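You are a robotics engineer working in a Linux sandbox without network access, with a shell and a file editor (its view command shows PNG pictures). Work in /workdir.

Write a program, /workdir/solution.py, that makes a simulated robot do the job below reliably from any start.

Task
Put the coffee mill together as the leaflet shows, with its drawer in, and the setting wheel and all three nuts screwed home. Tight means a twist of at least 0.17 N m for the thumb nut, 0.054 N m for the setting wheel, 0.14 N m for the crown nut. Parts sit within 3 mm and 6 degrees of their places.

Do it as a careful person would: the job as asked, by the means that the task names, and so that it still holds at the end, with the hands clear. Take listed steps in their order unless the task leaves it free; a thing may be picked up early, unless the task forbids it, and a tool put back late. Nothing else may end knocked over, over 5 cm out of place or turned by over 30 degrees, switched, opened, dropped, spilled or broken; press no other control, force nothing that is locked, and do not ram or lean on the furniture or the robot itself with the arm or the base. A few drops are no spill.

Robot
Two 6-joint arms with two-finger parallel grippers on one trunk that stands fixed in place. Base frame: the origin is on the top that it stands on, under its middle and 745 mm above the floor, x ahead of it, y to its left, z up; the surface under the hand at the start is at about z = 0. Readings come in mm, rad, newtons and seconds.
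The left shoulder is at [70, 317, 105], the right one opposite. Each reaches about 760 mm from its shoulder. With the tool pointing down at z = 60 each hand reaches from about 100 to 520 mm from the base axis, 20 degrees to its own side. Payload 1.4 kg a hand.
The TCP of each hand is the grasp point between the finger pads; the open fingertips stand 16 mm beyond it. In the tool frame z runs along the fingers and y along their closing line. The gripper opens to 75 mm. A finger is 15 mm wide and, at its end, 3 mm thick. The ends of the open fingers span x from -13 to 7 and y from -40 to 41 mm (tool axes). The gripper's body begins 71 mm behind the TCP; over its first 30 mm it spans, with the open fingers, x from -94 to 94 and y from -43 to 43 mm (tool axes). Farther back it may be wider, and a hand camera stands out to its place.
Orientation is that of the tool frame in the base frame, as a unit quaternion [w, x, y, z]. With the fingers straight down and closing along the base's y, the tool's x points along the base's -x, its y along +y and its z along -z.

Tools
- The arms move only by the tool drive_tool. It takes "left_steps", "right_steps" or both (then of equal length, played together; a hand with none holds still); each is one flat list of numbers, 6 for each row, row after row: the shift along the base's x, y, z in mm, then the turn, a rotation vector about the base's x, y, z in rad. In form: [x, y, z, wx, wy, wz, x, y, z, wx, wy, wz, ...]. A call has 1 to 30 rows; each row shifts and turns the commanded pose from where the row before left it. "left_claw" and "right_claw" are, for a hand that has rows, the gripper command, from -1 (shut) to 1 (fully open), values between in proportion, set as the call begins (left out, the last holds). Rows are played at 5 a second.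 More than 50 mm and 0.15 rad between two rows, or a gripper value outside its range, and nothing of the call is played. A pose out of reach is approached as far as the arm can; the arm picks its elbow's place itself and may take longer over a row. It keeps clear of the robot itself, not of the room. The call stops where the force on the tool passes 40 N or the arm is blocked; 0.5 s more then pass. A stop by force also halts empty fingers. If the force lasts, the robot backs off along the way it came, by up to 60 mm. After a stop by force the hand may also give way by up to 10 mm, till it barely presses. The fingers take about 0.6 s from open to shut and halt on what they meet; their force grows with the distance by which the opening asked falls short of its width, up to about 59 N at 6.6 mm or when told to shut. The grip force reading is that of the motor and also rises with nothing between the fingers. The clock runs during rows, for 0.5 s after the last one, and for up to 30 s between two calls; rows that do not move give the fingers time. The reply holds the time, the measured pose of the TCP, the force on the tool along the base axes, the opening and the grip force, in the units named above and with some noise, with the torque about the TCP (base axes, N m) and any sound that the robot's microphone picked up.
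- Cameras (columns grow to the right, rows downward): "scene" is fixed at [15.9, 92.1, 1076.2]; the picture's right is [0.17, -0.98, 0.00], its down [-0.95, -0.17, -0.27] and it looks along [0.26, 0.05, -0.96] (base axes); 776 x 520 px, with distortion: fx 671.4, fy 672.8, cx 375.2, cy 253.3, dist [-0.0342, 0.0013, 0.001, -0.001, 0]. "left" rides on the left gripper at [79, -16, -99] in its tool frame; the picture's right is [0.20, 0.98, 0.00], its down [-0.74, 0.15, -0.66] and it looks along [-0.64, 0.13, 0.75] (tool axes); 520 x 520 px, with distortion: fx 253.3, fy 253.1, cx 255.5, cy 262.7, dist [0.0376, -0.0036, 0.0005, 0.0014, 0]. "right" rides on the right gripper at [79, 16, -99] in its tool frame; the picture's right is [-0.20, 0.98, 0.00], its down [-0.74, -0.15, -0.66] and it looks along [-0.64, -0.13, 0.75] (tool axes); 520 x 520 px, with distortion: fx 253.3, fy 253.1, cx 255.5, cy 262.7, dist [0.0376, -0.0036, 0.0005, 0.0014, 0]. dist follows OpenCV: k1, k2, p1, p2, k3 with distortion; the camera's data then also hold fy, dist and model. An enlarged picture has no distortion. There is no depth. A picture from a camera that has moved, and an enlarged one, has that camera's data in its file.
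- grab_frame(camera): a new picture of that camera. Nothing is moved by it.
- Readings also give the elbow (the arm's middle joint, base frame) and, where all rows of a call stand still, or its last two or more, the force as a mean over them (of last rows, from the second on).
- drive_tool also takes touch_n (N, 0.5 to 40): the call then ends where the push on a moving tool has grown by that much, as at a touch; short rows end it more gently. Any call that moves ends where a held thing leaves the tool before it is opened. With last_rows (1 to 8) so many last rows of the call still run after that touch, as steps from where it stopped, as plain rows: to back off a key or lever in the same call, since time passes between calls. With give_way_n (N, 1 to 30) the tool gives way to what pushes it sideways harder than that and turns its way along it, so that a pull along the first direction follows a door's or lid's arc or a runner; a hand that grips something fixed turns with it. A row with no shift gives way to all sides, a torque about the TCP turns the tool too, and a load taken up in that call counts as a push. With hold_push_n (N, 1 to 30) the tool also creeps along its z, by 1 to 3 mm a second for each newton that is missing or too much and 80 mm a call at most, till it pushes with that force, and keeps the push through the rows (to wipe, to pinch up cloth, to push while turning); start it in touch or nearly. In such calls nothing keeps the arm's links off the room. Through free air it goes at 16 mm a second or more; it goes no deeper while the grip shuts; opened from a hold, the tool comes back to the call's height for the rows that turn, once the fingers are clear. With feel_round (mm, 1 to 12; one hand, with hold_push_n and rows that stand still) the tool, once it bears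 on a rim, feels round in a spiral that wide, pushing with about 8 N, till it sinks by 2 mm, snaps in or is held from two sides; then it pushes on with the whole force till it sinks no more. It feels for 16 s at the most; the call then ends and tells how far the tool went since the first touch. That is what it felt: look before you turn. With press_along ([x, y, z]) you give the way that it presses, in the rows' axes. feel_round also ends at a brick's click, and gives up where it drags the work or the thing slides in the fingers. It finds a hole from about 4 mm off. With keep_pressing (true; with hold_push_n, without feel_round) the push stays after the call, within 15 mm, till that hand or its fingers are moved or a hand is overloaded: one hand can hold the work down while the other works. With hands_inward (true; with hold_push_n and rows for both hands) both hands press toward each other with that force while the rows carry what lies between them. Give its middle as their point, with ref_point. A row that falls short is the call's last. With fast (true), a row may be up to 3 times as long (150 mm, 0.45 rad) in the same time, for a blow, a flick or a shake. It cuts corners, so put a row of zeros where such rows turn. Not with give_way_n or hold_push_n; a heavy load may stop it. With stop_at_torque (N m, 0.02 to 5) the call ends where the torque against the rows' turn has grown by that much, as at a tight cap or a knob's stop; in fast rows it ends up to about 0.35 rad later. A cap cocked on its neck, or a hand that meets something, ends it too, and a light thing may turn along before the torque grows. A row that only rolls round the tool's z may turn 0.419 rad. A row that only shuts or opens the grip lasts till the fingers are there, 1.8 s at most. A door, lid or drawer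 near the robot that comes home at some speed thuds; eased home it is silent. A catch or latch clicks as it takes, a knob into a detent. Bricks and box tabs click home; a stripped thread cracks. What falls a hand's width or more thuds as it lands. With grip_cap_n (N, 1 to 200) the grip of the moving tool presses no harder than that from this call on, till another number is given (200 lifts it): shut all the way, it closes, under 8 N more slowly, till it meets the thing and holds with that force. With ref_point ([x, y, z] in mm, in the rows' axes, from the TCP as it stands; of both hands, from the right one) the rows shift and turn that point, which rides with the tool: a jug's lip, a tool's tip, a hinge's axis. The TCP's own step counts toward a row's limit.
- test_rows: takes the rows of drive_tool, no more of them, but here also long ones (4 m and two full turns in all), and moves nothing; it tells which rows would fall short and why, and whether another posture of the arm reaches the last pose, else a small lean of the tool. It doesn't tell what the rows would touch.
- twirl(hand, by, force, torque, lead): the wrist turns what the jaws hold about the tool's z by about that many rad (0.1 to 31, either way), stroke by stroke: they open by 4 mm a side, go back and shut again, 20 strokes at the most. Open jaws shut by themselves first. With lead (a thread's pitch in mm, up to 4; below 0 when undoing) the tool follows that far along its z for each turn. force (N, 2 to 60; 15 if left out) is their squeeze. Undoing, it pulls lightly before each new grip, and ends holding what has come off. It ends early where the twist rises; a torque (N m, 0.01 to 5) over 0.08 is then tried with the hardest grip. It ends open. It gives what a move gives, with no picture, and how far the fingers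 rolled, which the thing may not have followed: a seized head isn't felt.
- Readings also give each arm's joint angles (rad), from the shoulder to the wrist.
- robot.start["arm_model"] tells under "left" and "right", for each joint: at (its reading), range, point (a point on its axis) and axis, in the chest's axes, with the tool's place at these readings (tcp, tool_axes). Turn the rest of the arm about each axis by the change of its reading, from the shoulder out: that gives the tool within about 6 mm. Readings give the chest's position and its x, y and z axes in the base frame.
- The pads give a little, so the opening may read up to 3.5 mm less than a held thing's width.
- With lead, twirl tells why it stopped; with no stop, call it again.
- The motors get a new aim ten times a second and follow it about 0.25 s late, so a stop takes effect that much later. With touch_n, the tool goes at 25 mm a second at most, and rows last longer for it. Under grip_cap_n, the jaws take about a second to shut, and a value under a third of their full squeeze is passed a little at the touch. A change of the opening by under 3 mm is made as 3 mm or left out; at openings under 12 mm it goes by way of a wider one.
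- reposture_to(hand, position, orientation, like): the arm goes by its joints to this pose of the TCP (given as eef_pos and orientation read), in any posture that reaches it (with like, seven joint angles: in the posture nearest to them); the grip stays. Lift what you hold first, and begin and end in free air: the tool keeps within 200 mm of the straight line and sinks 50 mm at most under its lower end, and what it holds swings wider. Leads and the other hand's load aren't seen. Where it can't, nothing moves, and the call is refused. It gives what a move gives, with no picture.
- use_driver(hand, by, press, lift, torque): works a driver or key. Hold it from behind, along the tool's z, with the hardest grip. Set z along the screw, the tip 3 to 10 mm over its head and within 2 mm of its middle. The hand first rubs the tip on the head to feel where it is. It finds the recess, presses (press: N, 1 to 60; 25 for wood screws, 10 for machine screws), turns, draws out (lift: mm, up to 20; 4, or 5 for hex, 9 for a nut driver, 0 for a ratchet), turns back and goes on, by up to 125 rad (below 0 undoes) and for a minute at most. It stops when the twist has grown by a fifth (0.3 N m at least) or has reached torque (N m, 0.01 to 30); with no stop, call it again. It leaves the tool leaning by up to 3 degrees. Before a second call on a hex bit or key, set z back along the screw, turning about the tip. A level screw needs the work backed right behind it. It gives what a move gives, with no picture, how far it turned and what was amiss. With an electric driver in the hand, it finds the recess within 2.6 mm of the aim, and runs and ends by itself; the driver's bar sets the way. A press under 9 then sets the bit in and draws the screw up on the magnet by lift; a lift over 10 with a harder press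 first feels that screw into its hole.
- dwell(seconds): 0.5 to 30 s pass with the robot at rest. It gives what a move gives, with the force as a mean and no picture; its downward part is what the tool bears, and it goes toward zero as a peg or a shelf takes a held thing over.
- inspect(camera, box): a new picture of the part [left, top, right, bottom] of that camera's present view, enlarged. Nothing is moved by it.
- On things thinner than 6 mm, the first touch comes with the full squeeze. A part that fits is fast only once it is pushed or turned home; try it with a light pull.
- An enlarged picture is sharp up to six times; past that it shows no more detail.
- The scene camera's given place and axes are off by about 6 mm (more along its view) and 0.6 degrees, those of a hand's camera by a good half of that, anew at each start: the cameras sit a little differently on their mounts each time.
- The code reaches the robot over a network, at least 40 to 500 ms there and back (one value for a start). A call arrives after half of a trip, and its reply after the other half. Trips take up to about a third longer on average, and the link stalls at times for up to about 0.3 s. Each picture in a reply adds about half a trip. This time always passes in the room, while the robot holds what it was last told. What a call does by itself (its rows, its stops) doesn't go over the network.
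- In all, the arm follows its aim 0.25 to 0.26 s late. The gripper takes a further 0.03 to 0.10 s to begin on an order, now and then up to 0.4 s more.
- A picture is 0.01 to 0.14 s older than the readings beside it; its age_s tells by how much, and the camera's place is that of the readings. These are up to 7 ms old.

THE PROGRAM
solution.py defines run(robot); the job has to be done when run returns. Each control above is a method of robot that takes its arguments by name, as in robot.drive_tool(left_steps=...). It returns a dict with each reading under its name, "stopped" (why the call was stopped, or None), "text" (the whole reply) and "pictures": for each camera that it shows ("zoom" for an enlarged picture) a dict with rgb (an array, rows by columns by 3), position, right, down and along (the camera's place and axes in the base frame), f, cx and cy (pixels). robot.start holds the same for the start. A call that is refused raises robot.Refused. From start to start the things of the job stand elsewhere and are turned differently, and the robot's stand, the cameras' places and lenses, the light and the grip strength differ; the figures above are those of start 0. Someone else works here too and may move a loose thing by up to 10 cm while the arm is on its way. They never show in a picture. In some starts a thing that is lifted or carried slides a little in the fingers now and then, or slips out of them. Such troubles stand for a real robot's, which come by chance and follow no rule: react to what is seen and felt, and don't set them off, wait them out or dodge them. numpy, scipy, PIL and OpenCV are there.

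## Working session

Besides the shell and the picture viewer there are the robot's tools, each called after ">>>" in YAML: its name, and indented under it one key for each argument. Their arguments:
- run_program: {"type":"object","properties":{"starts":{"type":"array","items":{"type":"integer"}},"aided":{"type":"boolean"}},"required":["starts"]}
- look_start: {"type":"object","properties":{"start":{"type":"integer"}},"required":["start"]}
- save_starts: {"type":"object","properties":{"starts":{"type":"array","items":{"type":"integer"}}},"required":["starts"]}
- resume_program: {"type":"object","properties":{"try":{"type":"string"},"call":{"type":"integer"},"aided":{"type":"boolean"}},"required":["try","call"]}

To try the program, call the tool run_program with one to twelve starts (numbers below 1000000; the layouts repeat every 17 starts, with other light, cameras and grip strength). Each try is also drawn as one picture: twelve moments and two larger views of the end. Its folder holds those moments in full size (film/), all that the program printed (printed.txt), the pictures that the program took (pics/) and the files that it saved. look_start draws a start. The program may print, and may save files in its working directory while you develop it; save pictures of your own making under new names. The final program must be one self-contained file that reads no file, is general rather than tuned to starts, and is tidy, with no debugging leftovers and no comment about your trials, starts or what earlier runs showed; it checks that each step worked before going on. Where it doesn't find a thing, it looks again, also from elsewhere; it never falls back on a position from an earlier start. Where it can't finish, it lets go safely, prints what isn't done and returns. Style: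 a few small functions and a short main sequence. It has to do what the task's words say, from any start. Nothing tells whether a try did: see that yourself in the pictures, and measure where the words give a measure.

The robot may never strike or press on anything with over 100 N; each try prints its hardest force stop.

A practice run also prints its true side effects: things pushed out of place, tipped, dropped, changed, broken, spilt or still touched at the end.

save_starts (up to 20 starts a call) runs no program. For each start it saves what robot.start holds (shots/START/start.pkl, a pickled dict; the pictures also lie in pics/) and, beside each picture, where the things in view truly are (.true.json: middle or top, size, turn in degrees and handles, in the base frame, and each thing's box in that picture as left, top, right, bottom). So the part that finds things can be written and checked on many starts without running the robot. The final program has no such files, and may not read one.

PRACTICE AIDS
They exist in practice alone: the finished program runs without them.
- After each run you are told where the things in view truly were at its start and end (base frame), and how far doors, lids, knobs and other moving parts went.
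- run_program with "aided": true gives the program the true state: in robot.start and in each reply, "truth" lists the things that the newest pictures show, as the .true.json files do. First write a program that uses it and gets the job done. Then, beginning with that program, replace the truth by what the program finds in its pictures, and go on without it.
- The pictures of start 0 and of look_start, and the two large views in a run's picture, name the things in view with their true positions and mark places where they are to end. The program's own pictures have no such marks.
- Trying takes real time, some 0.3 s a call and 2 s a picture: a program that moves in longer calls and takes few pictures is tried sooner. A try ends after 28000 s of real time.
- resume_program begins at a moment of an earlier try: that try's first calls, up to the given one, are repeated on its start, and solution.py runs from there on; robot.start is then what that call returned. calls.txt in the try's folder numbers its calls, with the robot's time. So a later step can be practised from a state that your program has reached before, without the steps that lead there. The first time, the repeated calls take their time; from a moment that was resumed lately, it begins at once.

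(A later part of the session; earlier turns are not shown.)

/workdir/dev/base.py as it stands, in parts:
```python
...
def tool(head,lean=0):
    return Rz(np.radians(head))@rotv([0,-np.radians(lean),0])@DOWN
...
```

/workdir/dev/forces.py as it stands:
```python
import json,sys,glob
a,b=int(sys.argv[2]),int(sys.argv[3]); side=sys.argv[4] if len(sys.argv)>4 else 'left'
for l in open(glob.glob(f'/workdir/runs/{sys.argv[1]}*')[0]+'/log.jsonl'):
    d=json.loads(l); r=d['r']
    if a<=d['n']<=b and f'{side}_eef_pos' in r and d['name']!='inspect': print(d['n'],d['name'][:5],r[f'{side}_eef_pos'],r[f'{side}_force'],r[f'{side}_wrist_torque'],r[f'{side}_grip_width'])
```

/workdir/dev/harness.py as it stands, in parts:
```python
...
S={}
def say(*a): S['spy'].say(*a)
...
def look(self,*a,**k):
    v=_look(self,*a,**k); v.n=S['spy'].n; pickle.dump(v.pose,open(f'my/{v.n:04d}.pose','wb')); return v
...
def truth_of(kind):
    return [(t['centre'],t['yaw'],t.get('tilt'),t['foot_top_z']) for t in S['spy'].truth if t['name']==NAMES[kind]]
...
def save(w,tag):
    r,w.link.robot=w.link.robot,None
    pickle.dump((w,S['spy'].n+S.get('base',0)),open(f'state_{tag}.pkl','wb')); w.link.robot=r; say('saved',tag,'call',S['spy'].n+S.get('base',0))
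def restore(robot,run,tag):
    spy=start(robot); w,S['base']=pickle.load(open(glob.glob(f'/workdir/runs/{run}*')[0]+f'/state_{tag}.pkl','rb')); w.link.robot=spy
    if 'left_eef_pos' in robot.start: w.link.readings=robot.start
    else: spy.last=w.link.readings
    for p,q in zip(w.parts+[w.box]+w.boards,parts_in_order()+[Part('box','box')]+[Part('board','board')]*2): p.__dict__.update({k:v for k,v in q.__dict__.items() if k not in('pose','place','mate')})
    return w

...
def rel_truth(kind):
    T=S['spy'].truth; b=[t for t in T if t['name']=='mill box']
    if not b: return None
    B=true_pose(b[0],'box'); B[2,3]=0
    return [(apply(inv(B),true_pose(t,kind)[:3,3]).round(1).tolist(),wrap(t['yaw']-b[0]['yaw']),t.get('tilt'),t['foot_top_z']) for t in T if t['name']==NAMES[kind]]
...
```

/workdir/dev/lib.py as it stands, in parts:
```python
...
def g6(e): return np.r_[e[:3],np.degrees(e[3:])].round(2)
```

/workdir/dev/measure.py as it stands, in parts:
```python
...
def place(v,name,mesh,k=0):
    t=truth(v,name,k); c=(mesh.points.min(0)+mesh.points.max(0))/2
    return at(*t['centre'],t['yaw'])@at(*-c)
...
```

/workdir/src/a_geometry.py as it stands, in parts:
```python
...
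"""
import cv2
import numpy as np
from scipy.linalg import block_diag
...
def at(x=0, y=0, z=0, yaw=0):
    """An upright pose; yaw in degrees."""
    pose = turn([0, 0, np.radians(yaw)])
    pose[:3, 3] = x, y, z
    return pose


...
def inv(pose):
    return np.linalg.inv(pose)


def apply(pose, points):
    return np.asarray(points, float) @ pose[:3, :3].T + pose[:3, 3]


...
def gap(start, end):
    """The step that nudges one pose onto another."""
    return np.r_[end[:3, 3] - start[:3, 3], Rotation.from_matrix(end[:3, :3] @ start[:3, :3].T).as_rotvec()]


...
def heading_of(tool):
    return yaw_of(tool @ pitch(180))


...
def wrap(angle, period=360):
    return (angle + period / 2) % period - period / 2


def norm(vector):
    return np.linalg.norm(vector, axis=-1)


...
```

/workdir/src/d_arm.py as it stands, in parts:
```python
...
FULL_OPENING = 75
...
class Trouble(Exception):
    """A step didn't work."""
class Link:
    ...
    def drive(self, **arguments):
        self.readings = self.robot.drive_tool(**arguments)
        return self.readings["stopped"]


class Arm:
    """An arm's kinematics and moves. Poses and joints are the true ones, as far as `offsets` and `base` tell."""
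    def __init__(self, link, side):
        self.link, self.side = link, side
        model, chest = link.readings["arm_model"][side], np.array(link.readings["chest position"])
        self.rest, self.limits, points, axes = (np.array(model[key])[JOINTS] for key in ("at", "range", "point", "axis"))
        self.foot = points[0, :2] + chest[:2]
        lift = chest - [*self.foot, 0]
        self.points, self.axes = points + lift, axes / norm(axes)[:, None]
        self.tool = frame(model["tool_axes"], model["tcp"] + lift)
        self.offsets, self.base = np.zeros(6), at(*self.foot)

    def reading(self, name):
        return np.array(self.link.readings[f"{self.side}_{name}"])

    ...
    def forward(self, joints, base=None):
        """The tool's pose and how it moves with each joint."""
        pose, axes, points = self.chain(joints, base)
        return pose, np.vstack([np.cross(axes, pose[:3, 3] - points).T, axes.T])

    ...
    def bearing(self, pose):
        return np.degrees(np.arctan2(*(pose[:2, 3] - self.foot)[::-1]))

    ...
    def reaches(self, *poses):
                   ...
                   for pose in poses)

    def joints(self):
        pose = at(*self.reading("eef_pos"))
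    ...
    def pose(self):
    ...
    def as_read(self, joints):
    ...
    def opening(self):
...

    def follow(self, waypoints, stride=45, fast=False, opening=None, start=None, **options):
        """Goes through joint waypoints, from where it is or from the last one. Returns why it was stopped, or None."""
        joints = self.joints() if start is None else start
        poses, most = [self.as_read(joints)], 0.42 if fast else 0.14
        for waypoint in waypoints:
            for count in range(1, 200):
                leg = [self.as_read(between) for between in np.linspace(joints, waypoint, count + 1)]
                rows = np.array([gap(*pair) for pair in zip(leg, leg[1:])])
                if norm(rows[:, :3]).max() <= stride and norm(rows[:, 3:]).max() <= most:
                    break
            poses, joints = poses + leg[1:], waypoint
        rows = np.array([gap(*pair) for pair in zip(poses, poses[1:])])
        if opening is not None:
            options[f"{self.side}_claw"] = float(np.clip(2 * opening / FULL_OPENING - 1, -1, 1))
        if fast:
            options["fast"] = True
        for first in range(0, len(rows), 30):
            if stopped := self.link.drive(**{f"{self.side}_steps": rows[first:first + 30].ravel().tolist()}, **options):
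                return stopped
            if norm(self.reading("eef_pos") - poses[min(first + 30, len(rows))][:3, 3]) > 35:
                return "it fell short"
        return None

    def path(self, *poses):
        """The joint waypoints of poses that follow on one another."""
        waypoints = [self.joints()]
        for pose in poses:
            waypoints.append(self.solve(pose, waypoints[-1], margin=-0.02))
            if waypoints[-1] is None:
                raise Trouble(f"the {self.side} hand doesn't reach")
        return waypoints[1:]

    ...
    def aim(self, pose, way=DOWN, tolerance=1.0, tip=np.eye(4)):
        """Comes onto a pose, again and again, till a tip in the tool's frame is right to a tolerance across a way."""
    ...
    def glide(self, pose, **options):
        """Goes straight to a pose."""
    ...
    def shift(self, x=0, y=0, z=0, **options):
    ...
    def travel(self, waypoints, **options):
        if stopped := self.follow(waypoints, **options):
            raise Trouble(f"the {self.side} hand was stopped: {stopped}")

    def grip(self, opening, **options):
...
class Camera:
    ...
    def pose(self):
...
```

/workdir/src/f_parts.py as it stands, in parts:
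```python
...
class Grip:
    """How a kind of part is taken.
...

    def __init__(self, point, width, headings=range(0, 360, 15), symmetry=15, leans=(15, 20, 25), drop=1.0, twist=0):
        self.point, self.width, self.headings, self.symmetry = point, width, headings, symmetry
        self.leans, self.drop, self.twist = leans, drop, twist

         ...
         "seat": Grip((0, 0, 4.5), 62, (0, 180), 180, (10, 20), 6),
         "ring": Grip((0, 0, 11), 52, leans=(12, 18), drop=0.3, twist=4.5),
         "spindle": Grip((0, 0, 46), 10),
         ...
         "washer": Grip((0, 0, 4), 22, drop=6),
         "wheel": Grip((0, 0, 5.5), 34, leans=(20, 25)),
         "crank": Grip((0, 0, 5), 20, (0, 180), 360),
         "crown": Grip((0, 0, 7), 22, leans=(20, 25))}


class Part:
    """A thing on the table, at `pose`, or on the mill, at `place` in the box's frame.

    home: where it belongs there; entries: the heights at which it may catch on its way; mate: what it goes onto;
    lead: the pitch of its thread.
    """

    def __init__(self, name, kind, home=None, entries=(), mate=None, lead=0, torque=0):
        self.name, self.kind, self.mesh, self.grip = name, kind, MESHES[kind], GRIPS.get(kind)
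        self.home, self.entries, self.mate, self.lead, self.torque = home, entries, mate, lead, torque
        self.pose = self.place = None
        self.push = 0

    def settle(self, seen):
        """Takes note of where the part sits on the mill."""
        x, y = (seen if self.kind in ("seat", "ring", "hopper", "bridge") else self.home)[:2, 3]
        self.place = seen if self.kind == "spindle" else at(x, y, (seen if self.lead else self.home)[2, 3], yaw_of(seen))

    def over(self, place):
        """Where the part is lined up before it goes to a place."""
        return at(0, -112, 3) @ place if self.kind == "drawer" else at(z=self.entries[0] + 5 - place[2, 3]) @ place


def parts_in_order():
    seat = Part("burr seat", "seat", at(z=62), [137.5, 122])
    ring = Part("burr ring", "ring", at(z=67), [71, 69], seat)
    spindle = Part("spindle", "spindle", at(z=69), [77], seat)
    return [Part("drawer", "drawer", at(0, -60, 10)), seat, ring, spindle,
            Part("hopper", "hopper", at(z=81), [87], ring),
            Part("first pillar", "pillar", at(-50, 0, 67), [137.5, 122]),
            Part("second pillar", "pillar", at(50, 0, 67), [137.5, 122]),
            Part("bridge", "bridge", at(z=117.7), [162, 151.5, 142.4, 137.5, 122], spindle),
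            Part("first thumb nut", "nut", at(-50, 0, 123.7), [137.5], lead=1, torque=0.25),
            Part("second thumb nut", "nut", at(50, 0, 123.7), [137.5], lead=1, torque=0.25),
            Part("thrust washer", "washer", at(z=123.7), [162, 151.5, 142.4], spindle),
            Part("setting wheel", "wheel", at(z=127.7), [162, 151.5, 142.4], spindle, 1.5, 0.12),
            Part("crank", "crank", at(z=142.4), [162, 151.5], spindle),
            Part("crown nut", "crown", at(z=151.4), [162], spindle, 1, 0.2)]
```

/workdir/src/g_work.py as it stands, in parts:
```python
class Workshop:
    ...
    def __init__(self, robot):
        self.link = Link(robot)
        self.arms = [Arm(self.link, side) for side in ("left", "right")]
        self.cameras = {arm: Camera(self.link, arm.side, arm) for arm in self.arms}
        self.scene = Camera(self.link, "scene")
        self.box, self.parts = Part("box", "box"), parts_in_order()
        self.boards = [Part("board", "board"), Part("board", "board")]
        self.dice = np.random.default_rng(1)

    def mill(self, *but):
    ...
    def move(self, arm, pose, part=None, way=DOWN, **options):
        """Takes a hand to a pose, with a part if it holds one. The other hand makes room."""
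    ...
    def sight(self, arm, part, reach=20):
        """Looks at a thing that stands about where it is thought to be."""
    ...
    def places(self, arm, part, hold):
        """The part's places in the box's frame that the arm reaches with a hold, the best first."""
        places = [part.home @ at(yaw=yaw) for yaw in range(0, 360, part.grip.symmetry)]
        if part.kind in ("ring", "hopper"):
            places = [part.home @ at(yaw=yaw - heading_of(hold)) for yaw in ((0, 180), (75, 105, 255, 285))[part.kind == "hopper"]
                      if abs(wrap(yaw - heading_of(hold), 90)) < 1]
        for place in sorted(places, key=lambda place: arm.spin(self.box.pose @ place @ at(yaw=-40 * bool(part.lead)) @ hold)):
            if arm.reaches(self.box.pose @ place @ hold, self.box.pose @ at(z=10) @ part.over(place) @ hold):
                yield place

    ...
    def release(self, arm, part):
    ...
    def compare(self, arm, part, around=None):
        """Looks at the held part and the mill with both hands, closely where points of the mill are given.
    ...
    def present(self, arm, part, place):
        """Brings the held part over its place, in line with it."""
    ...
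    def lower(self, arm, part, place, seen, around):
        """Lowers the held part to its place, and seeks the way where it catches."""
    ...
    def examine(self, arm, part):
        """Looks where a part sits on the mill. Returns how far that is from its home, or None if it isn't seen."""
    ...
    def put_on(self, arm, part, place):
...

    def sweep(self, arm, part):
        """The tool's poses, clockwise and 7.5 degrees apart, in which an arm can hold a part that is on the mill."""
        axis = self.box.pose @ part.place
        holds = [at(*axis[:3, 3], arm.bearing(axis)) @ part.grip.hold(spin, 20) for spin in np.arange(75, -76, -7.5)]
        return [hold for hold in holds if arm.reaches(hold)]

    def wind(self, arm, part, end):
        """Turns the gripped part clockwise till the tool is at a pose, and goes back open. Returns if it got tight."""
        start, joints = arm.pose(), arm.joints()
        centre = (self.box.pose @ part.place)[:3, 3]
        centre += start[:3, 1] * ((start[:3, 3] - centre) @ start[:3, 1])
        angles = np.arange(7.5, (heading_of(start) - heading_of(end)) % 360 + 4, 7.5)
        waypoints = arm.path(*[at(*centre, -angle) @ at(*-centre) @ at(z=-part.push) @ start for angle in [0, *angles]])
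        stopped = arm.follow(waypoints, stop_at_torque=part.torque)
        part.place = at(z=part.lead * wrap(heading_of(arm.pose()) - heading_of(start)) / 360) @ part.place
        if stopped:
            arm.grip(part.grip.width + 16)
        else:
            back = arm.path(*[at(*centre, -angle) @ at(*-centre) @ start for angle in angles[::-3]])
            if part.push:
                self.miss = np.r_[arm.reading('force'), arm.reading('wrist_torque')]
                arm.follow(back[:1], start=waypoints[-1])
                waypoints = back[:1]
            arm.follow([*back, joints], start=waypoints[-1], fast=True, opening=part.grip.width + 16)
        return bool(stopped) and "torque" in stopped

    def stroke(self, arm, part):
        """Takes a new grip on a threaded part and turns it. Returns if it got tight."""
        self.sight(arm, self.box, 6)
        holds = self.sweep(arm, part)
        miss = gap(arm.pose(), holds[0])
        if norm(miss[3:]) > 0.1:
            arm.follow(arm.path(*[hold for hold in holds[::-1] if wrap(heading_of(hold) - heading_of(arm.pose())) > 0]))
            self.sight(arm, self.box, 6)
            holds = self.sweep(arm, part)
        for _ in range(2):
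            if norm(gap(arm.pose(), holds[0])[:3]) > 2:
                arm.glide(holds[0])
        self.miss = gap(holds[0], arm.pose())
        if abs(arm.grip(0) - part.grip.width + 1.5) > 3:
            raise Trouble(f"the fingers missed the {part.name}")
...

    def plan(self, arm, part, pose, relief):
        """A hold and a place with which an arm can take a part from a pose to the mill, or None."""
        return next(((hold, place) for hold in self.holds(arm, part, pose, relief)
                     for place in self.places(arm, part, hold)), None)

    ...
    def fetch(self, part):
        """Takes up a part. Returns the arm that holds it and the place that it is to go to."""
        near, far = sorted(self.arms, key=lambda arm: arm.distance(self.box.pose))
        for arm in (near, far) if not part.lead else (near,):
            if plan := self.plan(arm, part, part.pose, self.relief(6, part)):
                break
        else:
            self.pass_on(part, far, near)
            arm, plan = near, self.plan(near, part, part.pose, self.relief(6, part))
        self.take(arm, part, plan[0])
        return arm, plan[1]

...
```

View /workdir/start0/pics/000_scene.png

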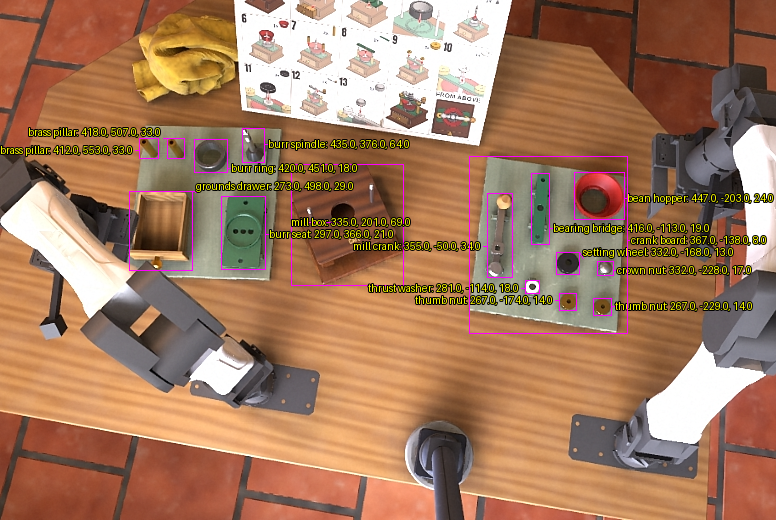

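```bash
cd /workdir && cat > solution.py <<'EOF'
import sys; sys.path.insert(0,'/workdir/dev')
from harness import *
def run(robot):
    w=restore(robot,'035_start9','w7'); L,R=w.arms; arm=L
    S['quiet']=('fit_mill','sight','check_hold','calibrate')
    p=w.parts[11]; p.place=at(z=127.7)
    def state(*tag):
        S['spy'].inspect(camera='right',box=[100,100,420,420]); a,b=rel_truth('wheel')[0],rel_truth('spindle')[0]
        say(*tag,'wheel',a[1],'spindle',b[1],'diff',wrap(a[1]-b[1]),a[3],b[3],'F',arm.reading('force'),'T',arm.reading('wrist_torque'),'w',arm.opening(),'z',round(arm.pose()[2,3],1),'h',round(heading_of(arm.pose()),1),truth_of('box')[0][:2])
    state('start')
    arm.shift(z=18)
    g=Grip((0,0,147),7)
    def hold(spin): return at(*w.box.pose[:3,3],arm.bearing(w.box.pose))@g.hold(spin,20)
    arm.follow(arm.path(*[hold(s) for s in np.arange(60,-61,-10)]))
    w.sight(arm,w.box,6); arm.aim(hold(-60)); w.sight(arm,w.box,6); say(g6(gap(hold(-60),arm.pose())))
    arm.grip(0); state('gripped'); w.cameras[R].look(apply(w.box.pose,[[0,0,140]]),30); w.cameras[L].look(apply(w.box.pose,[[0,0,140]]),30)
    save(w,'square')
    def go(deg,push):
        ref=apply(w.box.pose,[0,0,147])-arm.pose()[:3,3]
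        n=max(int(abs(deg)/5),1)
        return w.link.drive(left_steps=([0]*6*3 if not deg else [0,0,0,0,0,float(np.radians(deg/n))]*n),ref_point=ref.tolist(),hold_push_n=push,press_along=[0,0,-1])
    for push in (3,12,25):
        go(0,push); state('push',push)
        for k in range(2): go(20,push); state('  turn')
    w.cameras[R].look(apply(w.box.pose,[[0,0,140]]),30)
    go(-20,25); state('back'); go(-20,25); state('back'); go(20,25); state('turn');go(20,25); state('turn')
EOF
```

```text
(no output)
```

>>> resume_program:
  try: "035_start9"
  call: 834
  aided: true

```text
start 9: the program ran to its end; ended at 1546 s after 38 calls; force stops 0; side effects: cm spindle is still touched; picture: runs/036_start9/film.png
truly, at the start (base frame, mm): mill box middle [298.0, 214.0, 69.0], turned -80.0 degrees; grounds drawer middle [275.0, 508.0, 29.0], turned -87.0 degrees; burr seat middle [288.0, 375.0, 21.0], turned 3.0 degrees; burr ring middle [417.0, 449.0, 18.0], turned -87.0 degrees; burr spindle middle [426.0, 374.0, 64.0], turned -87.0 degrees; bean hopper middle [424.0, -169.0, 24.0], turned -89.0 degrees; brass pillar middle [417.0, 551.0, 33.0], turned -87.0 degrees; brass pillar middle [419.0, 506.0, 33.0], turned -87.0 degrees; bearing bridge middle [392.0, -79.0, 19.0], turned 1.0 degrees; thrust washer middle [257.0, -81.0, 18.0], turned -89.0 degrees; mill crank middle [330.0, -17.0, 34.0], turned 1.0 degrees; thumb nut middle [243.0, -142.0, 14.0], turned -89.0 degrees; thumb nut middle [244.0, -197.0, 14.0], turned -89.0 degrees; setting wheel middle [308.0, -136.0, 13.0], turned -89.0 degrees; crown nut middle [309.0, -196.0, 17.0], turned -89.0 degrees; crank board middle [343.0, -105.0, 8.0], turned -89.0 degrees
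truly, at the end (base frame, mm): mill box middle [203.0, 138.0, 69.0], turned -105.0 degrees; grounds drawer middle [189.0, 141.0, 31.0], turned -105.0 degrees; burr seat middle [211.0, 135.0, 66.0], turned -105.0 degrees; burr ring middle [211.0, 135.0, 77.0], turned 169.0 degrees; burr spindle middle [212.0, 136.0, 111.0], turned -173.0 degrees; bean hopper middle [211.0, 135.0, 97.0], turned -104.0 degrees; brass pillar middle [225.0, 184.0, 92.0], turned -166.0 degrees; brass pillar middle [199.0, 88.0, 92.0], turned -172.0 degrees; bearing bridge middle [212.0, 136.0, 120.0], turned -105.0 degrees; thrust washer middle [212.0, 136.0, 125.0], turned -78.0 degrees; mill crank middle [334.0, -17.0, 34.0], turned 1.0 degrees; thumb nut middle [225.0, 184.0, 129.0], turned -40.0 degrees; thumb nut middle [199.0, 87.0, 129.0], turned -42.0 degrees; setting wheel middle [213.0, 136.0, 133.0], turned -25.0 degrees; crown nut middle [312.0, -194.0, 17.0], turned -90.0 degrees; crank board middle [346.0, -104.0, 8.0], turned -90.0 degrees
```

```bash
cd /workdir && cut -c1-230 runs/036_start9/out.txt
```

```text
[1 t=1499] start wheel -40.0 spindle 172.0 diff 148.0 [128.0, 138.0] [59.0, 162.0] F [ 0.   1.7 -0.8] T [-0.02  0.01 -0.01] w 49.6 z 147.2 h 29.0 ([203.0, 138.0, 69.0], -105.0)
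[7 t=1511] [ 0.31 -0.53  0.52 -0.15 -0.01  0.17]
[9 t=1513] gripped wheel -34.0 spindle 178.0 diff 148.0 [128.0, 138.0] [59.0, 162.0] F [ 0.  -0.3  0.6] T [-0.02  0.02 -0.03] w 6.1 z 160.0 h -106.4 ([203.0, 138.0, 69.0], -105.0)
[11 t=1513] saved square call 845
[13 t=1517] push 3 wheel -34.0 spindle 178.0 diff 148.0 [128.0, 138.0] [59.0, 162.0] F [ 1.4 -1.1  6.5] T [ 0.08  0.12 -0.04] w 6.1 z 159.8 h -106.5 ([203.0, 138.0, 69.0], -105.0)
[15 t=1519]   turn wheel -14.0 spindle -162.0 diff 148.0 [128.0, 139.0] [59.0, 163.0] F [2.6 1.  6.6] T [ 0.11  0.12 -0.08] w 6.1 z 160.3 h -87.1 ([203.0, 138.0, 69.0], -105.0)
[17 t=1522]   turn wheel 6.0 spindle -142.0 diff 148.0 [128.0, 139.0] [59.0, 163.0] F [ 2.2 -0.4  6.1] T [ 0.13  0.19 -0.09] w 6.1 z 160.3 h -66.9 ([203.0, 138.0, 69.0], -105.0)
[19 t=1524] push 12 wheel 6.0 spindle -142.0 diff 148.0 [128.0, 139.0] [59.0, 163.0] F [-0.7  1.1 10.7] T [ 0.24  0.16 -0.07] w 6.1 z 159.8 h -66.6 ([203.0, 138.0, 69.0], -105.0)
[21 t=1526]   turn wheel 24.0 spindle -124.0 diff 148.0 [128.0, 138.0] [59.0, 162.0] F [-0.6  1.7 10.7] T [ 0.17  0.14 -0.12] w 6.1 z 159.6 h -47.4 ([203.0, 138.0, 69.0], -105.0)
[23 t=1528]   turn wheel 43.0 spindle -105.0 diff 148.0 [128.0, 139.0] [59.0, 163.0] F [-2.4  2.2 12.2] T [ 0.27  0.06 -0.09] w 6.1 z 159.1 h -27.9 ([203.0, 138.0, 69.0], -105.0)
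[25 t=1531] push 25 wheel 44.0 spindle -104.0 diff 148.0 [128.0, 139.0] [59.0, 163.0] F [-3.7  4.  21.1] T [ 0.5   0.18 -0.1 ] w 6.1 z 157.1 h -27.6 ([203.0, 138.0, 69.0], -105.0)
[27 t=1533]   turn wheel 61.0 spindle -87.0 diff 148.0 [128.0, 139.0] [59.0, 163.0] F [-7.3  4.5 25.3] T [ 0.63 -0.06 -0.21] w 6.2 z 156.8 h -9.2 ([203.0, 138.0, 69.0], -105.0)
[29 t=1535]   turn wheel 80.0 spindle -69.0 diff 149.0 [128.0, 139.0] [59.0, 163.0] F [-5.6  3.4 25.5] T [ 0.78  0.05 -0.22] w 6.7 z 155.3 h 10.3 ([203.0, 138.0, 69.0], -105.0)
[32 t=1538] back wheel 67.0 spindle -81.0 diff 148.0 [128.0, 139.0] [59.0, 163.0] F [-7.   1.5 26.9] T [0.55 0.21 0.2 ] w 6.4 z 155.0 h -6.2 ([203.0, 138.0, 69.0], -105.0)
[34 t=1541] back wheel 48.0 spindle -100.0 diff 148.0 [128.0, 138.0] [59.0, 162.0] F [-7.9  4.2 24. ] T [ 0.31 -0.03  0.2 ] w 6.2 z 155.9 h -25.9 ([203.0, 138.0, 69.0], -105.0)
[36 t=1543] turn wheel 62.0 spindle -87.0 diff 149.0 [128.0, 139.0] [59.0, 163.0] F [-8.9  5.2 26.9] T [ 0.58 -0.16 -0.15] w 6.2 z 155.8 h -9.3 ([203.0, 138.0, 69.0], -105.0)
[38 t=1545] turn wheel 79.0 spindle -69.0 diff 148.0 [128.0, 139.0] [59.0, 163.0] F [-7.5  2.8 27.2] T [ 0.85 -0.05 -0.22] w 6.9 z 155.3 h 10.6 ([203.0, 138.0, 69.0], -105.0)
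```

```bash
cd /workdir && cat > solution.py <<'EOF'
import sys; sys.path.insert(0,'/workdir/dev')
from harness import *
def run(robot):
    w=restore(robot,'035_start9','w7'); L,R=w.arms; arm=L
    S['quiet']=('fit_mill','sight','check_hold','calibrate')
    p=w.parts[11]; p.place=at(z=127.7)
    def state(*tag):
        S['spy'].inspect(camera='right',box=[100,100,420,420]); a,b=rel_truth('wheel')[0],rel_truth('spindle')[0]
        say(*tag,'wheel',a[1],'spindle',b[1],'diff',wrap(a[1]-b[1]),'washer',rel_truth('washer')[0][1],a[3],b[3],'F',arm.reading('force'),'T',arm.reading('wrist_torque'),'w',arm.opening(),'z',round(arm.pose()[2,3],1),'h',round(heading_of(arm.pose()),1),truth_of('box')[0][1])
    state('start')
    w.sight(arm,w.box,6); arm.aim(w.sweep(arm,p)[0])
    arm.grip(0); state('gripped')
    def go(deg,push):
        ref=apply(w.box.pose,[0,0,133])-arm.pose()[:3,3]
        n=max(int(abs(deg)/5),1)
        return w.link.drive(left_steps=([0]*6*3 if not deg else [0,0,0,0,0,float(np.radians(deg/n))]*n),ref_point=ref.tolist(),hold_push_n=push,press_along=[0,0,-1])
    for push in (5,15,28):
        go(0,push); state('push',push)
        for k in range(2 if push<20 else 4): go(-15,push); state('  turn')
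    go(15,28); state('back'); go(15,28); state('back'); go(-15,28); state('turn');go(-15,28); state('turn'); go(-15,28); state('turn')
EOF
```

```text
(no output)
```

>>> resume_program:
  try: "035_start9"
  call: 834
  aided: true

```text
start 9: the program ran to its end; ended at 1542 s after 39 calls; force stops 0; side effects: cm wheel is still touched; picture: runs/037_start9/film.png
truly, at the start (base frame, mm): mill box middle [298.0, 214.0, 69.0], turned -80.0 degrees; grounds drawer middle [275.0, 508.0, 29.0], turned -87.0 degrees; burr seat middle [288.0, 375.0, 21.0], turned 3.0 degrees; burr ring middle [417.0, 449.0, 18.0], turned -87.0 degrees; burr spindle middle [426.0, 374.0, 64.0], turned -87.0 degrees; bean hopper middle [424.0, -169.0, 24.0], turned -89.0 degrees; brass pillar middle [417.0, 551.0, 33.0], turned -87.0 degrees; brass pillar middle [419.0, 506.0, 33.0], turned -87.0 degrees; bearing bridge middle [392.0, -79.0, 19.0], turned 1.0 degrees; thrust washer middle [257.0, -81.0, 18.0], turned -89.0 degrees; mill crank middle [330.0, -17.0, 34.0], turned 1.0 degrees; thumb nut middle [243.0, -142.0, 14.0], turned -89.0 degrees; thumb nut middle [244.0, -197.0, 14.0], turned -89.0 degrees; setting wheel middle [308.0, -136.0, 13.0], turned -89.0 degrees; crown nut middle [309.0, -196.0, 17.0], turned -89.0 degrees; crank board middle [343.0, -105.0, 8.0], turned -89.0 degrees
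truly, at the end (base frame, mm): mill box middle [203.0, 137.0, 69.0], turned -105.0 degrees; grounds drawer middle [189.0, 141.0, 31.0], turned -105.0 degrees; burr seat middle [211.0, 134.0, 66.0], turned -105.0 degrees; burr ring middle [211.0, 135.0, 77.0], turned 168.0 degrees; burr spindle middle [211.0, 134.0, 111.0], turned -51.0 degrees; bean hopper middle [211.0, 134.0, 97.0], turned -104.0 degrees; brass pillar middle [225.0, 183.0, 92.0], turned -167.0 degrees; brass pillar middle [198.0, 87.0, 92.0], turned -173.0 degrees; bearing bridge middle [211.0, 135.0, 120.0], turned -105.0 degrees; thrust washer middle [211.0, 134.0, 125.0], turned -79.0 degrees; mill crank middle [334.0, -17.0, 34.0], turned 1.0 degrees; thumb nut middle [225.0, 183.0, 129.0], turned -40.0 degrees; thumb nut middle [198.0, 87.0, 129.0], turned -42.0 degrees; setting wheel middle [210.0, 134.0, 133.0], turned 88.0 degrees; crown nut middle [312.0, -194.0, 17.0], turned -90.0 degrees; crank board middle [346.0, -104.0, 8.0], turned -90.0 degrees
```

```bash
cd /workdir && cut -c1-230 runs/037_start9/out.txt
```

```text
[1 t=1499] start wheel -40.0 spindle 172.0 diff 148.0 washer 27.0 [128.0, 138.0] [59.0, 162.0] F [-0.2  1.4 -1.6] T [-0.05  0.   -0.02] w 49.6 z 147.3 h 29.0 -105.0
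[7 t=1507] gripped wheel -40.0 spindle 172.0 diff 148.0 washer 27.0 [128.0, 138.0] [59.0, 162.0] F [ 0.8 -0.7  0.7] T [ 0.04 -0.02  0.01] w 32.6 z 145.3 h 28.4 -105.0
[9 t=1509] push 5 wheel -40.0 spindle 172.0 diff 148.0 washer 27.0 [128.0, 138.0] [59.0, 163.0] F [ 0.4 -0.8  6.5] T [0.1  0.05 0.02] w 32.6 z 145.0 h 28.5 -105.0
[11 t=1512]   turn wheel -54.0 spindle 158.0 diff 148.0 washer 27.0 [128.0, 138.0] [59.0, 162.0] F [-1.7 -0.3  4.8] T [0.08 0.06 0.05] w 32.6 z 145.0 h 14.1 -105.0
[13 t=1514]   turn wheel -69.0 spindle 143.0 diff 148.0 washer 27.0 [128.0, 138.0] [59.0, 162.0] F [ 0.  -2.5  7.2] T [0.12 0.09 0.12] w 32.6 z 145.0 h -1.1 -105.0
[15 t=1516] push 15 wheel -69.0 spindle 142.0 diff 149.0 washer 27.0 [128.0, 139.0] [59.0, 163.0] F [-2.6 -0.7 13.7] T [0.32 0.29 0.08] w 32.6 z 144.9 h -1.3 -105.0
[17 t=1518]   turn wheel -84.0 spindle 137.0 diff 139.0 washer 27.0 [128.0, 139.0] [59.0, 163.0] F [-1.4 -0.1 15.5] T [0.34 0.4  0.05] w 32.6 z 144.5 h -16.0 -105.0
[19 t=1520]   turn wheel -99.0 spindle 122.0 diff 139.0 washer 27.0 [128.0, 139.0] [59.0, 163.0] F [-3.5 -0.2 15. ] T [0.27 0.32 0.17] w 32.6 z 144.7 h -30.8 -105.0
[21 t=1522] push 28 wheel -99.0 spindle 122.0 diff 139.0 washer 27.0 [128.0, 138.0] [59.0, 162.0] F [-4.1  0.4 23.9] T [0.37 0.21 0.09] w 32.6 z 141.8 h -31.6 -105.0
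[23 t=1524]   turn wheel -112.0 spindle 109.0 diff 139.0 washer 27.0 [128.0, 138.0] [59.0, 162.0] F [-5.5  4.3 26.1] T [0.13 0.28 0.17] w 32.6 z 140.6 h -45.3 -105.0
[25 t=1526]   turn wheel -125.0 spindle 96.0 diff 139.0 washer 26.0 [128.0, 139.0] [59.0, 163.0] F [-6.9  6.5 28.1] T [-0.26  0.47  0.23] w 32.6 z 140.6 h -59.1 -105.0
[27 t=1528]   turn wheel -139.0 spindle 82.0 diff 139.0 washer 26.0 [128.0, 139.0] [59.0, 163.0] F [-5.   9.  29.4] T [-0.49  0.82  0.2 ] w 32.6 z 139.8 h -73.1 -105.0
[29 t=1531]   turn wheel -152.0 spindle 68.0 diff 140.0 washer 26.0 [128.0, 139.0] [59.0, 163.0] F [-4.7  9.4 27.2] T [-0.59  0.78  0.28] w 32.8 z 139.4 h -87.6 -105.0
[31 t=1533] back wheel -141.0 spindle 69.0 diff 150.0 washer 26.0 [128.0, 139.0] [59.0, 163.0] F [-3.6  8.6 27.8] T [-0.26  0.51 -0.12] w 32.8 z 139.3 h -76.4 -105.0
[33 t=1535] back wheel -127.0 spindle 69.0 diff 164.0 washer 26.0 [128.0, 138.0] [59.0, 162.0] F [-4.7  6.  29.1] T [ 0.17  0.27 -0.04] w 32.8 z 139.1 h -61.7 -105.0
[35 t=1537] turn wheel -139.0 spindle 69.0 diff 152.0 washer 26.0 [128.0, 139.0] [59.0, 162.0] F [-7.1  8.9 28.2] T [-0.31  0.55  0.03] w 32.8 z 139.1 h -74.2 -105.0
[37 t=1539] turn wheel -152.0 spindle 68.0 diff 140.0 washer 26.0 [128.0, 139.0] [59.0, 163.0] F [-3.1  9.2 28.4] T [-0.52  0.96  0.16] w 32.8 z 139.2 h -87.6 -105.0
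[39 t=1542] turn wheel -166.0 spindle 54.0 diff 140.0 washer 26.0 [127.0, 139.0] [59.0, 163.0] F [-2.1  6.7 29.8] T [-0.28  1.23  0.22] w 33.0 z 139.0 h -102.0 -105.0
```

```bash
cd /workdir
python - <<'EOF'
import re
s=open('src/g_work.py').read()
a=s.index('    def sweep(self'); b=s.index('    def plan(self')
new='''    def sweep(self, arm, part):
        """The tool's poses, clockwise and 7.5 degrees apart, in which an arm can hold a part that is on the mill."""
        axis = self.box.pose @ part.place
        holds = [at(*axis[:3, 3], arm.bearing(axis)) @ part.grip.hold(spin, 20) for spin in np.arange(75, -76, -7.5)]
        return [hold for hold in holds if arm.reaches(hold)]

    def room(self, arm, part):
        """How far the hand can still turn a part clockwise."""
        return wrap(heading_of(arm.pose()) - heading_of(self.sweep(arm, part)[-1]) - 75) + 75

    def arc(self, arm, part, angles, push=0):
        """The waypoints that turn the gripped part clockwise by the angles."""
        start, centre = arm.pose(), (self.box.pose @ part.place)[:3, 3]
        centre += start[:3, 1] * ((start[:3, 3] - centre) @ start[:3, 1])
        return arm.path(*[at(*centre, -angle) @ at(*-centre) @ at(z=-push) @ start for angle in angles])

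    def regrip(self, arm, part, index=0):
        """Takes a new grip on a threaded part, at the start of a stroke or so many poses on."""
        if arm.opening() < part.grip.width + 5:
            arm.grip(part.grip.width + 16)
        self.sight(arm, self.box, 6)
        swing = wrap(heading_of(arm.pose()) - heading_of(self.sweep(arm, part)[index]))
        if abs(swing) > 6:
            arm.follow(self.arc(arm, part, np.linspace(0, swing, 12)[1:]))
            self.sight(arm, self.box, 6)
        hold = self.sweep(arm, part)[index]
        for _ in range(3):
            if norm(gap(arm.pose(), hold)[:3]) > 2:
                arm.glide(hold)
        if abs(arm.grip(0) - part.grip.width + 1.5) > 3:
            raise Trouble(f"the fingers missed the {part.name}")

    def wind(self, arm, part):
        """Turns the gripped part by a stroke. Returns if it resisted; if not, the hand has gone back open."""
        start, angles = heading_of(arm.pose()), np.arange(0, max(self.room(arm, part), 0) + 4, 7.5)
        there, back = self.arc(arm, part, angles, part.thread.push), self.arc(arm, part, [*angles[::-3], 0])
        stopped = arm.follow(there, stop_at_torque=0.25)
        part.place = at(z=part.thread.lead * wrap(heading_of(arm.pose()) - start) / 360) @ part.place
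        if not stopped:
            if part.thread.push:
                arm.follow(back[:1], start=there[-1])
            arm.follow(back, start=back[0] if part.thread.push else there[-1], fast=True, opening=part.grip.width + 16)
        return bool(stopped)

    def tighten(self, arm, part):
        """Turns the gripped part on in small steps. Returns if the twist stayed up over three of them."""
        thread, twists = part.thread, []
        pressing = dict(hold_push_n=thread.press, press_along=list(DOWN)) if thread.press else {}
        if pressing:
            arm.follow([arm.joints()] * 3, **pressing)
        while self.room(arm, part) > 0:
            arm.follow(self.arc(arm, part, np.linspace(0, thread.step, 4)[1:]), **pressing)
            twists.append(arm.reading("wrist_torque")[2] > thread.twist)
            if twists[-3:] == [True] * 3 or twists[-4:] == [False] * 4:
                break
        return twists[-3:] == [True] * 3

    def screw_on(self, arm, part, place):
        """Sets the held part on its thread and screws it home."""
        seen, around = self.present(arm, part, place)
        part.settle(self.lower(arm, part, place, seen, around))
        part.pose = None
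        self.screw_home(arm, part)

    def screw_home(self, arm, part):
        for _ in range(30):
            if (part.place[2, 3] < part.home[2, 3] - 0.5 or self.wind(arm, part)) and self.tighten(arm, part):
                break
            self.regrip(arm, part)
        else:
            raise Trouble(f"the {part.name} doesn't get tight")

    def set_square(self, arm):
        """Pinches the spindle's square, which turns its flats in line with the box's sides."""
        hold = min((self.box.pose @ SQUARE.hold(heading, 20) for heading in SQUARE.headings), key=arm.spin)
        self.move(arm, at(z=25) @ hold, opening=25)
        hold = inv(self.box.pose) @ hold
        for yaw in (0, 30, -30):
            self.sight(arm, self.box, 6)
            arm.aim(self.box.pose @ at(yaw=yaw) @ hold)
            pinched = abs(arm.grip(0) - SQUARE.width + 1) < 1.2
            if pinched and yaw:
                arm.glide(self.box.pose @ hold)
            arm.grip(25)
            if pinched:
                arm.shift(z=25)
                return
        raise Trouble("the spindle's square can't be turned in line")

'''
s=s[:a]+new+s[b:]
s=s.replace("bool(part.lead)","bool(part.thread)").replace("if not part.lead","if not part.thread").replace("        self.dice = np.random.default_rng(1)\n","")
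open('src/g_work.py','w').write(s)
s=open('src/f_parts.py').read()
s=s.replace(", drop=1.0, twist=0):",", drop=1.0):").replace("self.leans, self.drop, self.twist = leans, drop, twist","self.leans, self.drop = leans, drop").replace(", twist=4.5","")
s=s.replace('''leans=(20, 25)),
         "crank"''','''leans=(20, 25), drop=5),
         "crank"''').replace('''leans=(20, 25))}
''','''leans=(20, 25), drop=5)}
SQUARE = Grip((0, 0, 147), 7, (0, 90, 180, 270))

# lead: mm a turn; push: how far (mm) the hand leans on the part as it runs down, so that the spindle stands still;
# press: the same in newtons for tightening; step: degrees at a time then; twist: the reading (N m) that means tight.
Thread = namedtuple("Thread", "lead push press step twist")
''')
s=s.replace("mate=None, lead=0, torque=0):","mate=None, thread=None):").replace("self.home, self.entries, self.mate, self.lead, self.torque = home, entries, mate, lead, torque","self.home, self.entries, self.mate, self.thread = home, entries, mate, thread").replace("        self.push = 0\n","")
s=s.replace("if self.lead else","if self.thread else").replace("lead=1, torque=0.25","thread=Thread(1, 0, 0, 4, 0.28)").replace("spindle, 1.5, 0.12","spindle, Thread(1.5, 10, 25, 15, 0.12)").replace("spindle, 1, 0.2)","spindle, Thread(1, 10, 30, 15, 0.17))")
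s=s.replace("mate: what it goes onto;\n    lead: the pitch of its thread.","mate: what it goes onto.")
open('src/f_parts.py','w').write(s)
s=open('src/a_geometry.py').read()
s=s.replace("import cv2\n","from collections import namedtuple\n\nimport cv2\n")
open('src/a_geometry.py','w').write(s)
EOF
cat > solution.py <<'EOF'
import sys; sys.path.insert(0,'/workdir/dev')
from harness import *
def run(robot):
    w=restore(robot,'035_start9','w7'); L,R=w.arms; arm=L
    S['quiet']=('fit_mill','sight','check_hold','calibrate')
    p=w.parts[11]; p.place=at(z=127)
    def state(*tag):
        S['spy'].inspect(camera='right',box=[100,100,420,420]); a,b=rel_truth('wheel')[0],rel_truth('spindle')[0]
        say(*tag,'wheel',a[1],'spindle',b[1],'diff',wrap(a[1]-b[1]),'F',arm.reading('force'),'T',arm.reading('wrist_torque'),'w',arm.opening(),'z',round(arm.pose()[2,3],1),'h',round(heading_of(arm.pose()),1),truth_of('box')[0][1])
    w.regrip(arm,p); w.screw_home(arm,p); state('tight')
    w.link.readings=S['spy'].dwell(seconds=1); state('dwell')
    w.release(arm,p); state('open')
    arm.shift(z=30); state('up')
    r=w.examine(arm,p); say(g6(r))
    w.set_square(arm); state('square'); save(w,'square')
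    p=w.parts[12]; arm,place=w.fetch(p); say(arm.side,'miss',g6(w.miss),arm.opening()); save(w,'crankheld')
    r=w.put_on(arm,p,place); say('put',r if r is None else g6(r),rel_truth('crank')); state('crank'); save(w,'crank')
    p=w.parts[13]; arm,place=w.fetch(p); say(arm.side,'miss',g6(w.miss),arm.opening())
    p.grip.drop=9
    seen,around=w.present(arm,p,place); seen=w.lower(arm,p,place,seen,around); say(rel_truth('crown'))
    for k in range(3):
        arm.shift(z=-4); seen=w.compare(arm,p,around); say(rel_truth('crown'),arm.reading('force'))
    save(w,'crownon')
EOF
```

```text
(no output)
```

>>> resume_program:
  try: "035_start9"
  call: 834
  aided: true

```text
start 9: the program crashed; ended at 1536 s after 26 calls; force stops 0; side effects: cm wheel is still touched; picture: runs/038_start9/film.png
truly, at the start (base frame, mm): mill box middle [298.0, 214.0, 69.0], turned -80.0 degrees; grounds drawer middle [275.0, 508.0, 29.0], turned -87.0 degrees; burr seat middle [288.0, 375.0, 21.0], turned 3.0 degrees; burr ring middle [417.0, 449.0, 18.0], turned -87.0 degrees; burr spindle middle [426.0, 374.0, 64.0], turned -87.0 degrees; bean hopper middle [424.0, -169.0, 24.0], turned -89.0 degrees; brass pillar middle [417.0, 551.0, 33.0], turned -87.0 degrees; brass pillar middle [419.0, 506.0, 33.0], turned -87.0 degrees; bearing bridge middle [392.0, -79.0, 19.0], turned 1.0 degrees; thrust washer middle [257.0, -81.0, 18.0], turned -89.0 degrees; mill crank middle [330.0, -17.0, 34.0], turned 1.0 degrees; thumb nut middle [243.0, -142.0, 14.0], turned -89.0 degrees; thumb nut middle [244.0, -197.0, 14.0], turned -89.0 degrees; setting wheel middle [308.0, -136.0, 13.0], turned -89.0 degrees; crown nut middle [309.0, -196.0, 17.0], turned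 -89.0 degrees; crank board middle [343.0, -105.0, 8.0], turned -89.0 degrees
truly, at the end (base frame, mm): mill box middle [200.0, 134.0, 71.0], turned -18.0 degrees; grounds drawer middle [196.0, 120.0, 32.0], turned -18.0 degrees; burr seat middle [204.0, 141.0, 68.0], turned -18.0 degrees; burr ring middle [204.0, 141.0, 79.0], turned -105.0 degrees; burr spindle middle [206.0, 140.0, 142.0], turned 37.0 degrees; bean hopper middle [204.0, 140.0, 99.0], turned -14.0 degrees; brass pillar middle [156.0, 158.0, 95.0], turned -80.0 degrees; brass pillar middle [250.0, 126.0, 93.0], turned -86.0 degrees; bearing bridge middle [204.0, 141.0, 122.0], turned -18.0 degrees; thrust washer middle [205.0, 141.0, 127.0], turned 5.0 degrees; mill crank middle [334.0, -17.0, 34.0], turned 1.0 degrees; thumb nut middle [157.0, 157.0, 132.0], turned 47.0 degrees; thumb nut middle [252.0, 126.0, 130.0], turned 45.0 degrees; setting wheel middle [207.0, 138.0, 164.0], turned 177.0 degrees; crown nut middle [312.0, -194.0, 17.0], turned -90.0 degrees; crank board middle [346.0, -104.0, 8.0], turned -90.0 degrees
Traceback (most recent call last):
  File "solution.py", line 15, in run
    w.set_square(arm); state('square'); save(w,'square')
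    ~~~~~~~~~~~~^^^^^
  File "/workdir/src/g_work.py", line 393, in set_square
    self.sight(arm, self.box, 6)
    ~~~~~~~~~~^^^^^^^^^^^^^^^^^^
  File "/workdir/src/g_work.py", line 94, in sight
    raise Trouble(f"the {part.name} isn't where it was")
lib.Trouble: the box isn't where it was
```

```bash
cd /workdir && cut -c1-200 runs/038_start9/out.txt; python dev/forces.py 038 1 14
```

```text
[15 t=1519] tight wheel -168.0 spindle 53.0 diff 139.0 F [ 0.1  7.4 25.2] T [-0.29  1.04  0.26] w 32.6 z 139.1 h -101.9 -105.0
[17 t=1522] dwell wheel -169.0 spindle 52.0 diff 139.0 F [ 1.1  6.2 26.2] T [-0.04  1.06  0.05] w 32.6 z 138.8 h -102.6 -105.0
[19 t=1524] open wheel -169.0 spindle 52.0 diff 139.0 F [-1.2  0.9  0.2] T [-0.02  0.04 -0.01] w 43.8 z 108.0 h -105.8 -105.0
[21 t=1526] up wheel -169.0 spindle 52.0 diff 139.0 F [-3.5  1.1 -1.9] T [-0.03 -0.03  0.01] w 43.8 z 133.4 h -106.2 -105.0
[23 t=1526] [-0.13  0.65  0.75  0.04  0.41  1.35]
2 drive [212.0, 138.8, 145.7] [-1.5, 1.3, 0.2] [-0.04, 0.06, 0.02] 49.6
3 drive [212.1, 140.0, 143.0] [0.5, -2.0, 0.8] [-0.02, 0.04, 0.0] 49.6
4 drive [212.3, 140.0, 143.0] [-1.2, -0.3, 0.4] [0.05, 0.03, 0.03] 32.6
5 drive [210.8, 140.8, 142.4] [-0.7, 1.0, 15.9] [0.43, 0.61, 0.01] 32.6
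6 drive [210.0, 141.2, 140.9] [-1.9, -0.5, 22.7] [0.75, 0.64, 0.11] 32.6
7 drive [209.2, 141.2, 139.6] [-4.3, -1.7, 23.6] [0.91, 0.36, 0.18] 32.6
8 drive [208.6, 141.7, 139.3] [-5.6, -1.1, 23.5] [0.89, 0.3, 0.11] 32.6
9 drive [208.0, 142.1, 139.2] [-4.5, 2.1, 24.8] [0.63, 0.24, 0.13] 32.6
10 drive [208.5, 142.2, 138.6] [-4.7, 2.9, 25.4] [0.41, 0.09, 0.11] 32.6
11 drive [207.0, 141.9, 138.3] [-3.9, 4.5, 25.4] [0.19, 0.23, 0.08] 32.6
12 drive [206.5, 142.3, 138.5] [-6.2, 7.5, 25.4] [-0.17, 0.31, 0.2] 32.6
13 drive [205.8, 143.5, 138.2] [-3.2, 7.5, 27.0] [-0.3, 0.63, 0.15] 32.6
14 drive [205.8, 144.7, 138.4] [0.1, 7.4, 25.2] [-0.29, 1.04, 0.26] 32.6
```

```bash
cd /workdir
python - <<'EOF'
s=open('src/d_arm.py').read()
a=s.index('    def follow(self'); b=s.index('    def path(self')
s=s[:a]+'''    def follow(self, waypoints, stride=45, fast=False, opening=None, onward=False, **options):
        """Goes through joint waypoints, from where it is or onward from its last aim. Returns why it was stopped, or None."""
        joints = self.aimed if onward else self.joints()
        poses, most = [self.as_read(joints)], 0.42 if fast else 0.14
        for waypoint in waypoints:
            for count in range(1, 200):
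                leg = [self.as_read(between) for between in np.linspace(joints, waypoint, count + 1)]
                rows = np.array([gap(*pair) for pair in zip(leg, leg[1:])])
                if norm(rows[:, :3]).max() <= stride and norm(rows[:, 3:]).max() <= most:
                    break
            poses, joints = poses + leg[1:], waypoint
        rows = np.array([gap(*pair) for pair in zip(poses, poses[1:])])
        if opening is not None:
            options[f"{self.side}_claw"] = float(np.clip(2 * opening / FULL_OPENING - 1, -1, 1))
        if fast:
            options["fast"] = True
        for first in range(0, len(rows), 30):
            if stopped := self.link.drive(**{f"{self.side}_steps": rows[first:first + 30].ravel().tolist()}, **options):
                self.aimed = self.joints()
                return stopped
        self.aimed = joints
        return None

'''+s[b:]
s=s.replace('''        self.offsets, self.base = np.zeros(6), at(*self.foot)
''','''        self.offsets, self.base = np.zeros(6), at(*self.foot)
        self.aimed = self.joints()
''')
s=s.replace('''        if stopped := self.follow(waypoints, **options):
            raise Trouble(f"the {self.side} hand was stopped: {stopped}")
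''','''        stopped = self.follow(waypoints, **options)
        if stopped or norm(gap(self.pose(), self.forward(self.aimed)[0])[:3]) > 35:
            raise Trouble(f"the {self.side} hand was stopped: {stopped or 'it fell short'}")
''')
open('src/d_arm.py','w').write(s)
s=open('src/g_work.py').read()
a=s.index('    def arc(self'); b=s.index('    def screw_on(self')
new='''    def arc(self, arm, part, start, angles, push=0):
        """The waypoints that turn a gripped part clockwise by the angles, from a pose of the tool."""
        centre = (self.box.pose @ part.place)[:3, 3]
        centre += start[:3, 1] * ((start[:3, 3] - centre) @ start[:3, 1])
        return arm.path(*[at(*centre, -angle) @ at(*-centre) @ at(z=-push) @ start for angle in angles])

    def regrip(self, arm, part, index=0):
        """Takes a new grip on a threaded part, at the start of a stroke or so many poses on."""
        if arm.opening() < part.grip.width + 5:
            arm.grip(part.grip.width + 16)
        self.sight(arm, self.box, 6)
        swing = wrap(heading_of(arm.pose()) - heading_of(self.sweep(arm, part)[index]))
        if abs(swing) > 6:
            arm.follow(self.arc(arm, part, arm.pose(), np.linspace(0, swing, 12)[1:]))
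            self.sight(arm, self.box, 6)
        hold = self.sweep(arm, part)[index]
        for _ in range(3):
            if norm(gap(arm.pose(), hold)[:3]) > 2:
                arm.glide(hold)
        if abs(arm.grip(0) - part.grip.width + 1.5) > 3:
            raise Trouble(f"the fingers missed the {part.name}")

    def wind(self, arm, part):
        """Turns the gripped part by a stroke. Returns if it resisted; if not, the hand has gone back open."""
        start, angles = arm.pose(), np.arange(0, max(self.room(arm, part), 0) + 4, 7.5)
        stopped = arm.follow(self.arc(arm, part, start, angles, part.thread.push), stop_at_torque=0.25)
        part.place = at(z=part.thread.lead * wrap(heading_of(arm.pose()) - heading_of(start)) / 360) @ part.place
        if not stopped:
            back = self.arc(arm, part, start, [*angles[::-3], 0])
            if part.thread.push:
                arm.follow(back[:1], onward=True)
            arm.follow(back, onward=True, fast=True, opening=part.grip.width + 16)
        return bool(stopped)

    def tighten(self, arm, part):
        """Presses on the gripped part and turns it on in small steps. Returns if the twist stayed up over three of them."""
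        thread, start, room = part.thread, arm.pose(), self.room(arm, part)
        arm.aimed, angle, push, twists = arm.joints(), 0, 0, []
        while thread.press and push < 60 and (lack := thread.press - arm.reading("force")[2]) > 0:
            push += np.clip(lack, 3, 15)
            arm.follow(self.arc(arm, part, start, [0], push), stride=5, onward=True)
        while angle < room and twists[-3:] != [True] * 3 and twists[-5:] != [False] * 5:
            angle += thread.step
            arm.follow(self.arc(arm, part, start, angle - np.array([2, 1, 0]) * thread.step / 3, push), onward=True)
            twists.append(arm.reading("wrist_torque")[2] > thread.twist)
        arm.follow(self.arc(arm, part, start, [angle - thread.step / 2]), stride=10, onward=True)
        return twists[-3:] == [True] * 3

'''
s=s[:a]+new+s[b:]
open('src/g_work.py','w').write(s)
s=open('src/f_parts.py').read()
s=s.replace("Thread(1.5, 10, 25, 15, 0.12)","Thread(1.5, 10, 25, 12, 0.09)")
open('src/f_parts.py','w').write(s)
EOF
python - <<'EOF'
s=open('/workdir/solution.py').read()
s=s.replace("    w.link.readings=S['spy'].dwell(seconds=1); state('dwell')\n","")
s=s.replace("    arm.shift(z=30); state('up')","    arm.shift(z=30); state('up'); assert 165<arm.pose()[2,3]")
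open('/workdir/solution.py','w').write(s)
EOF
```

```text
(no output)
```

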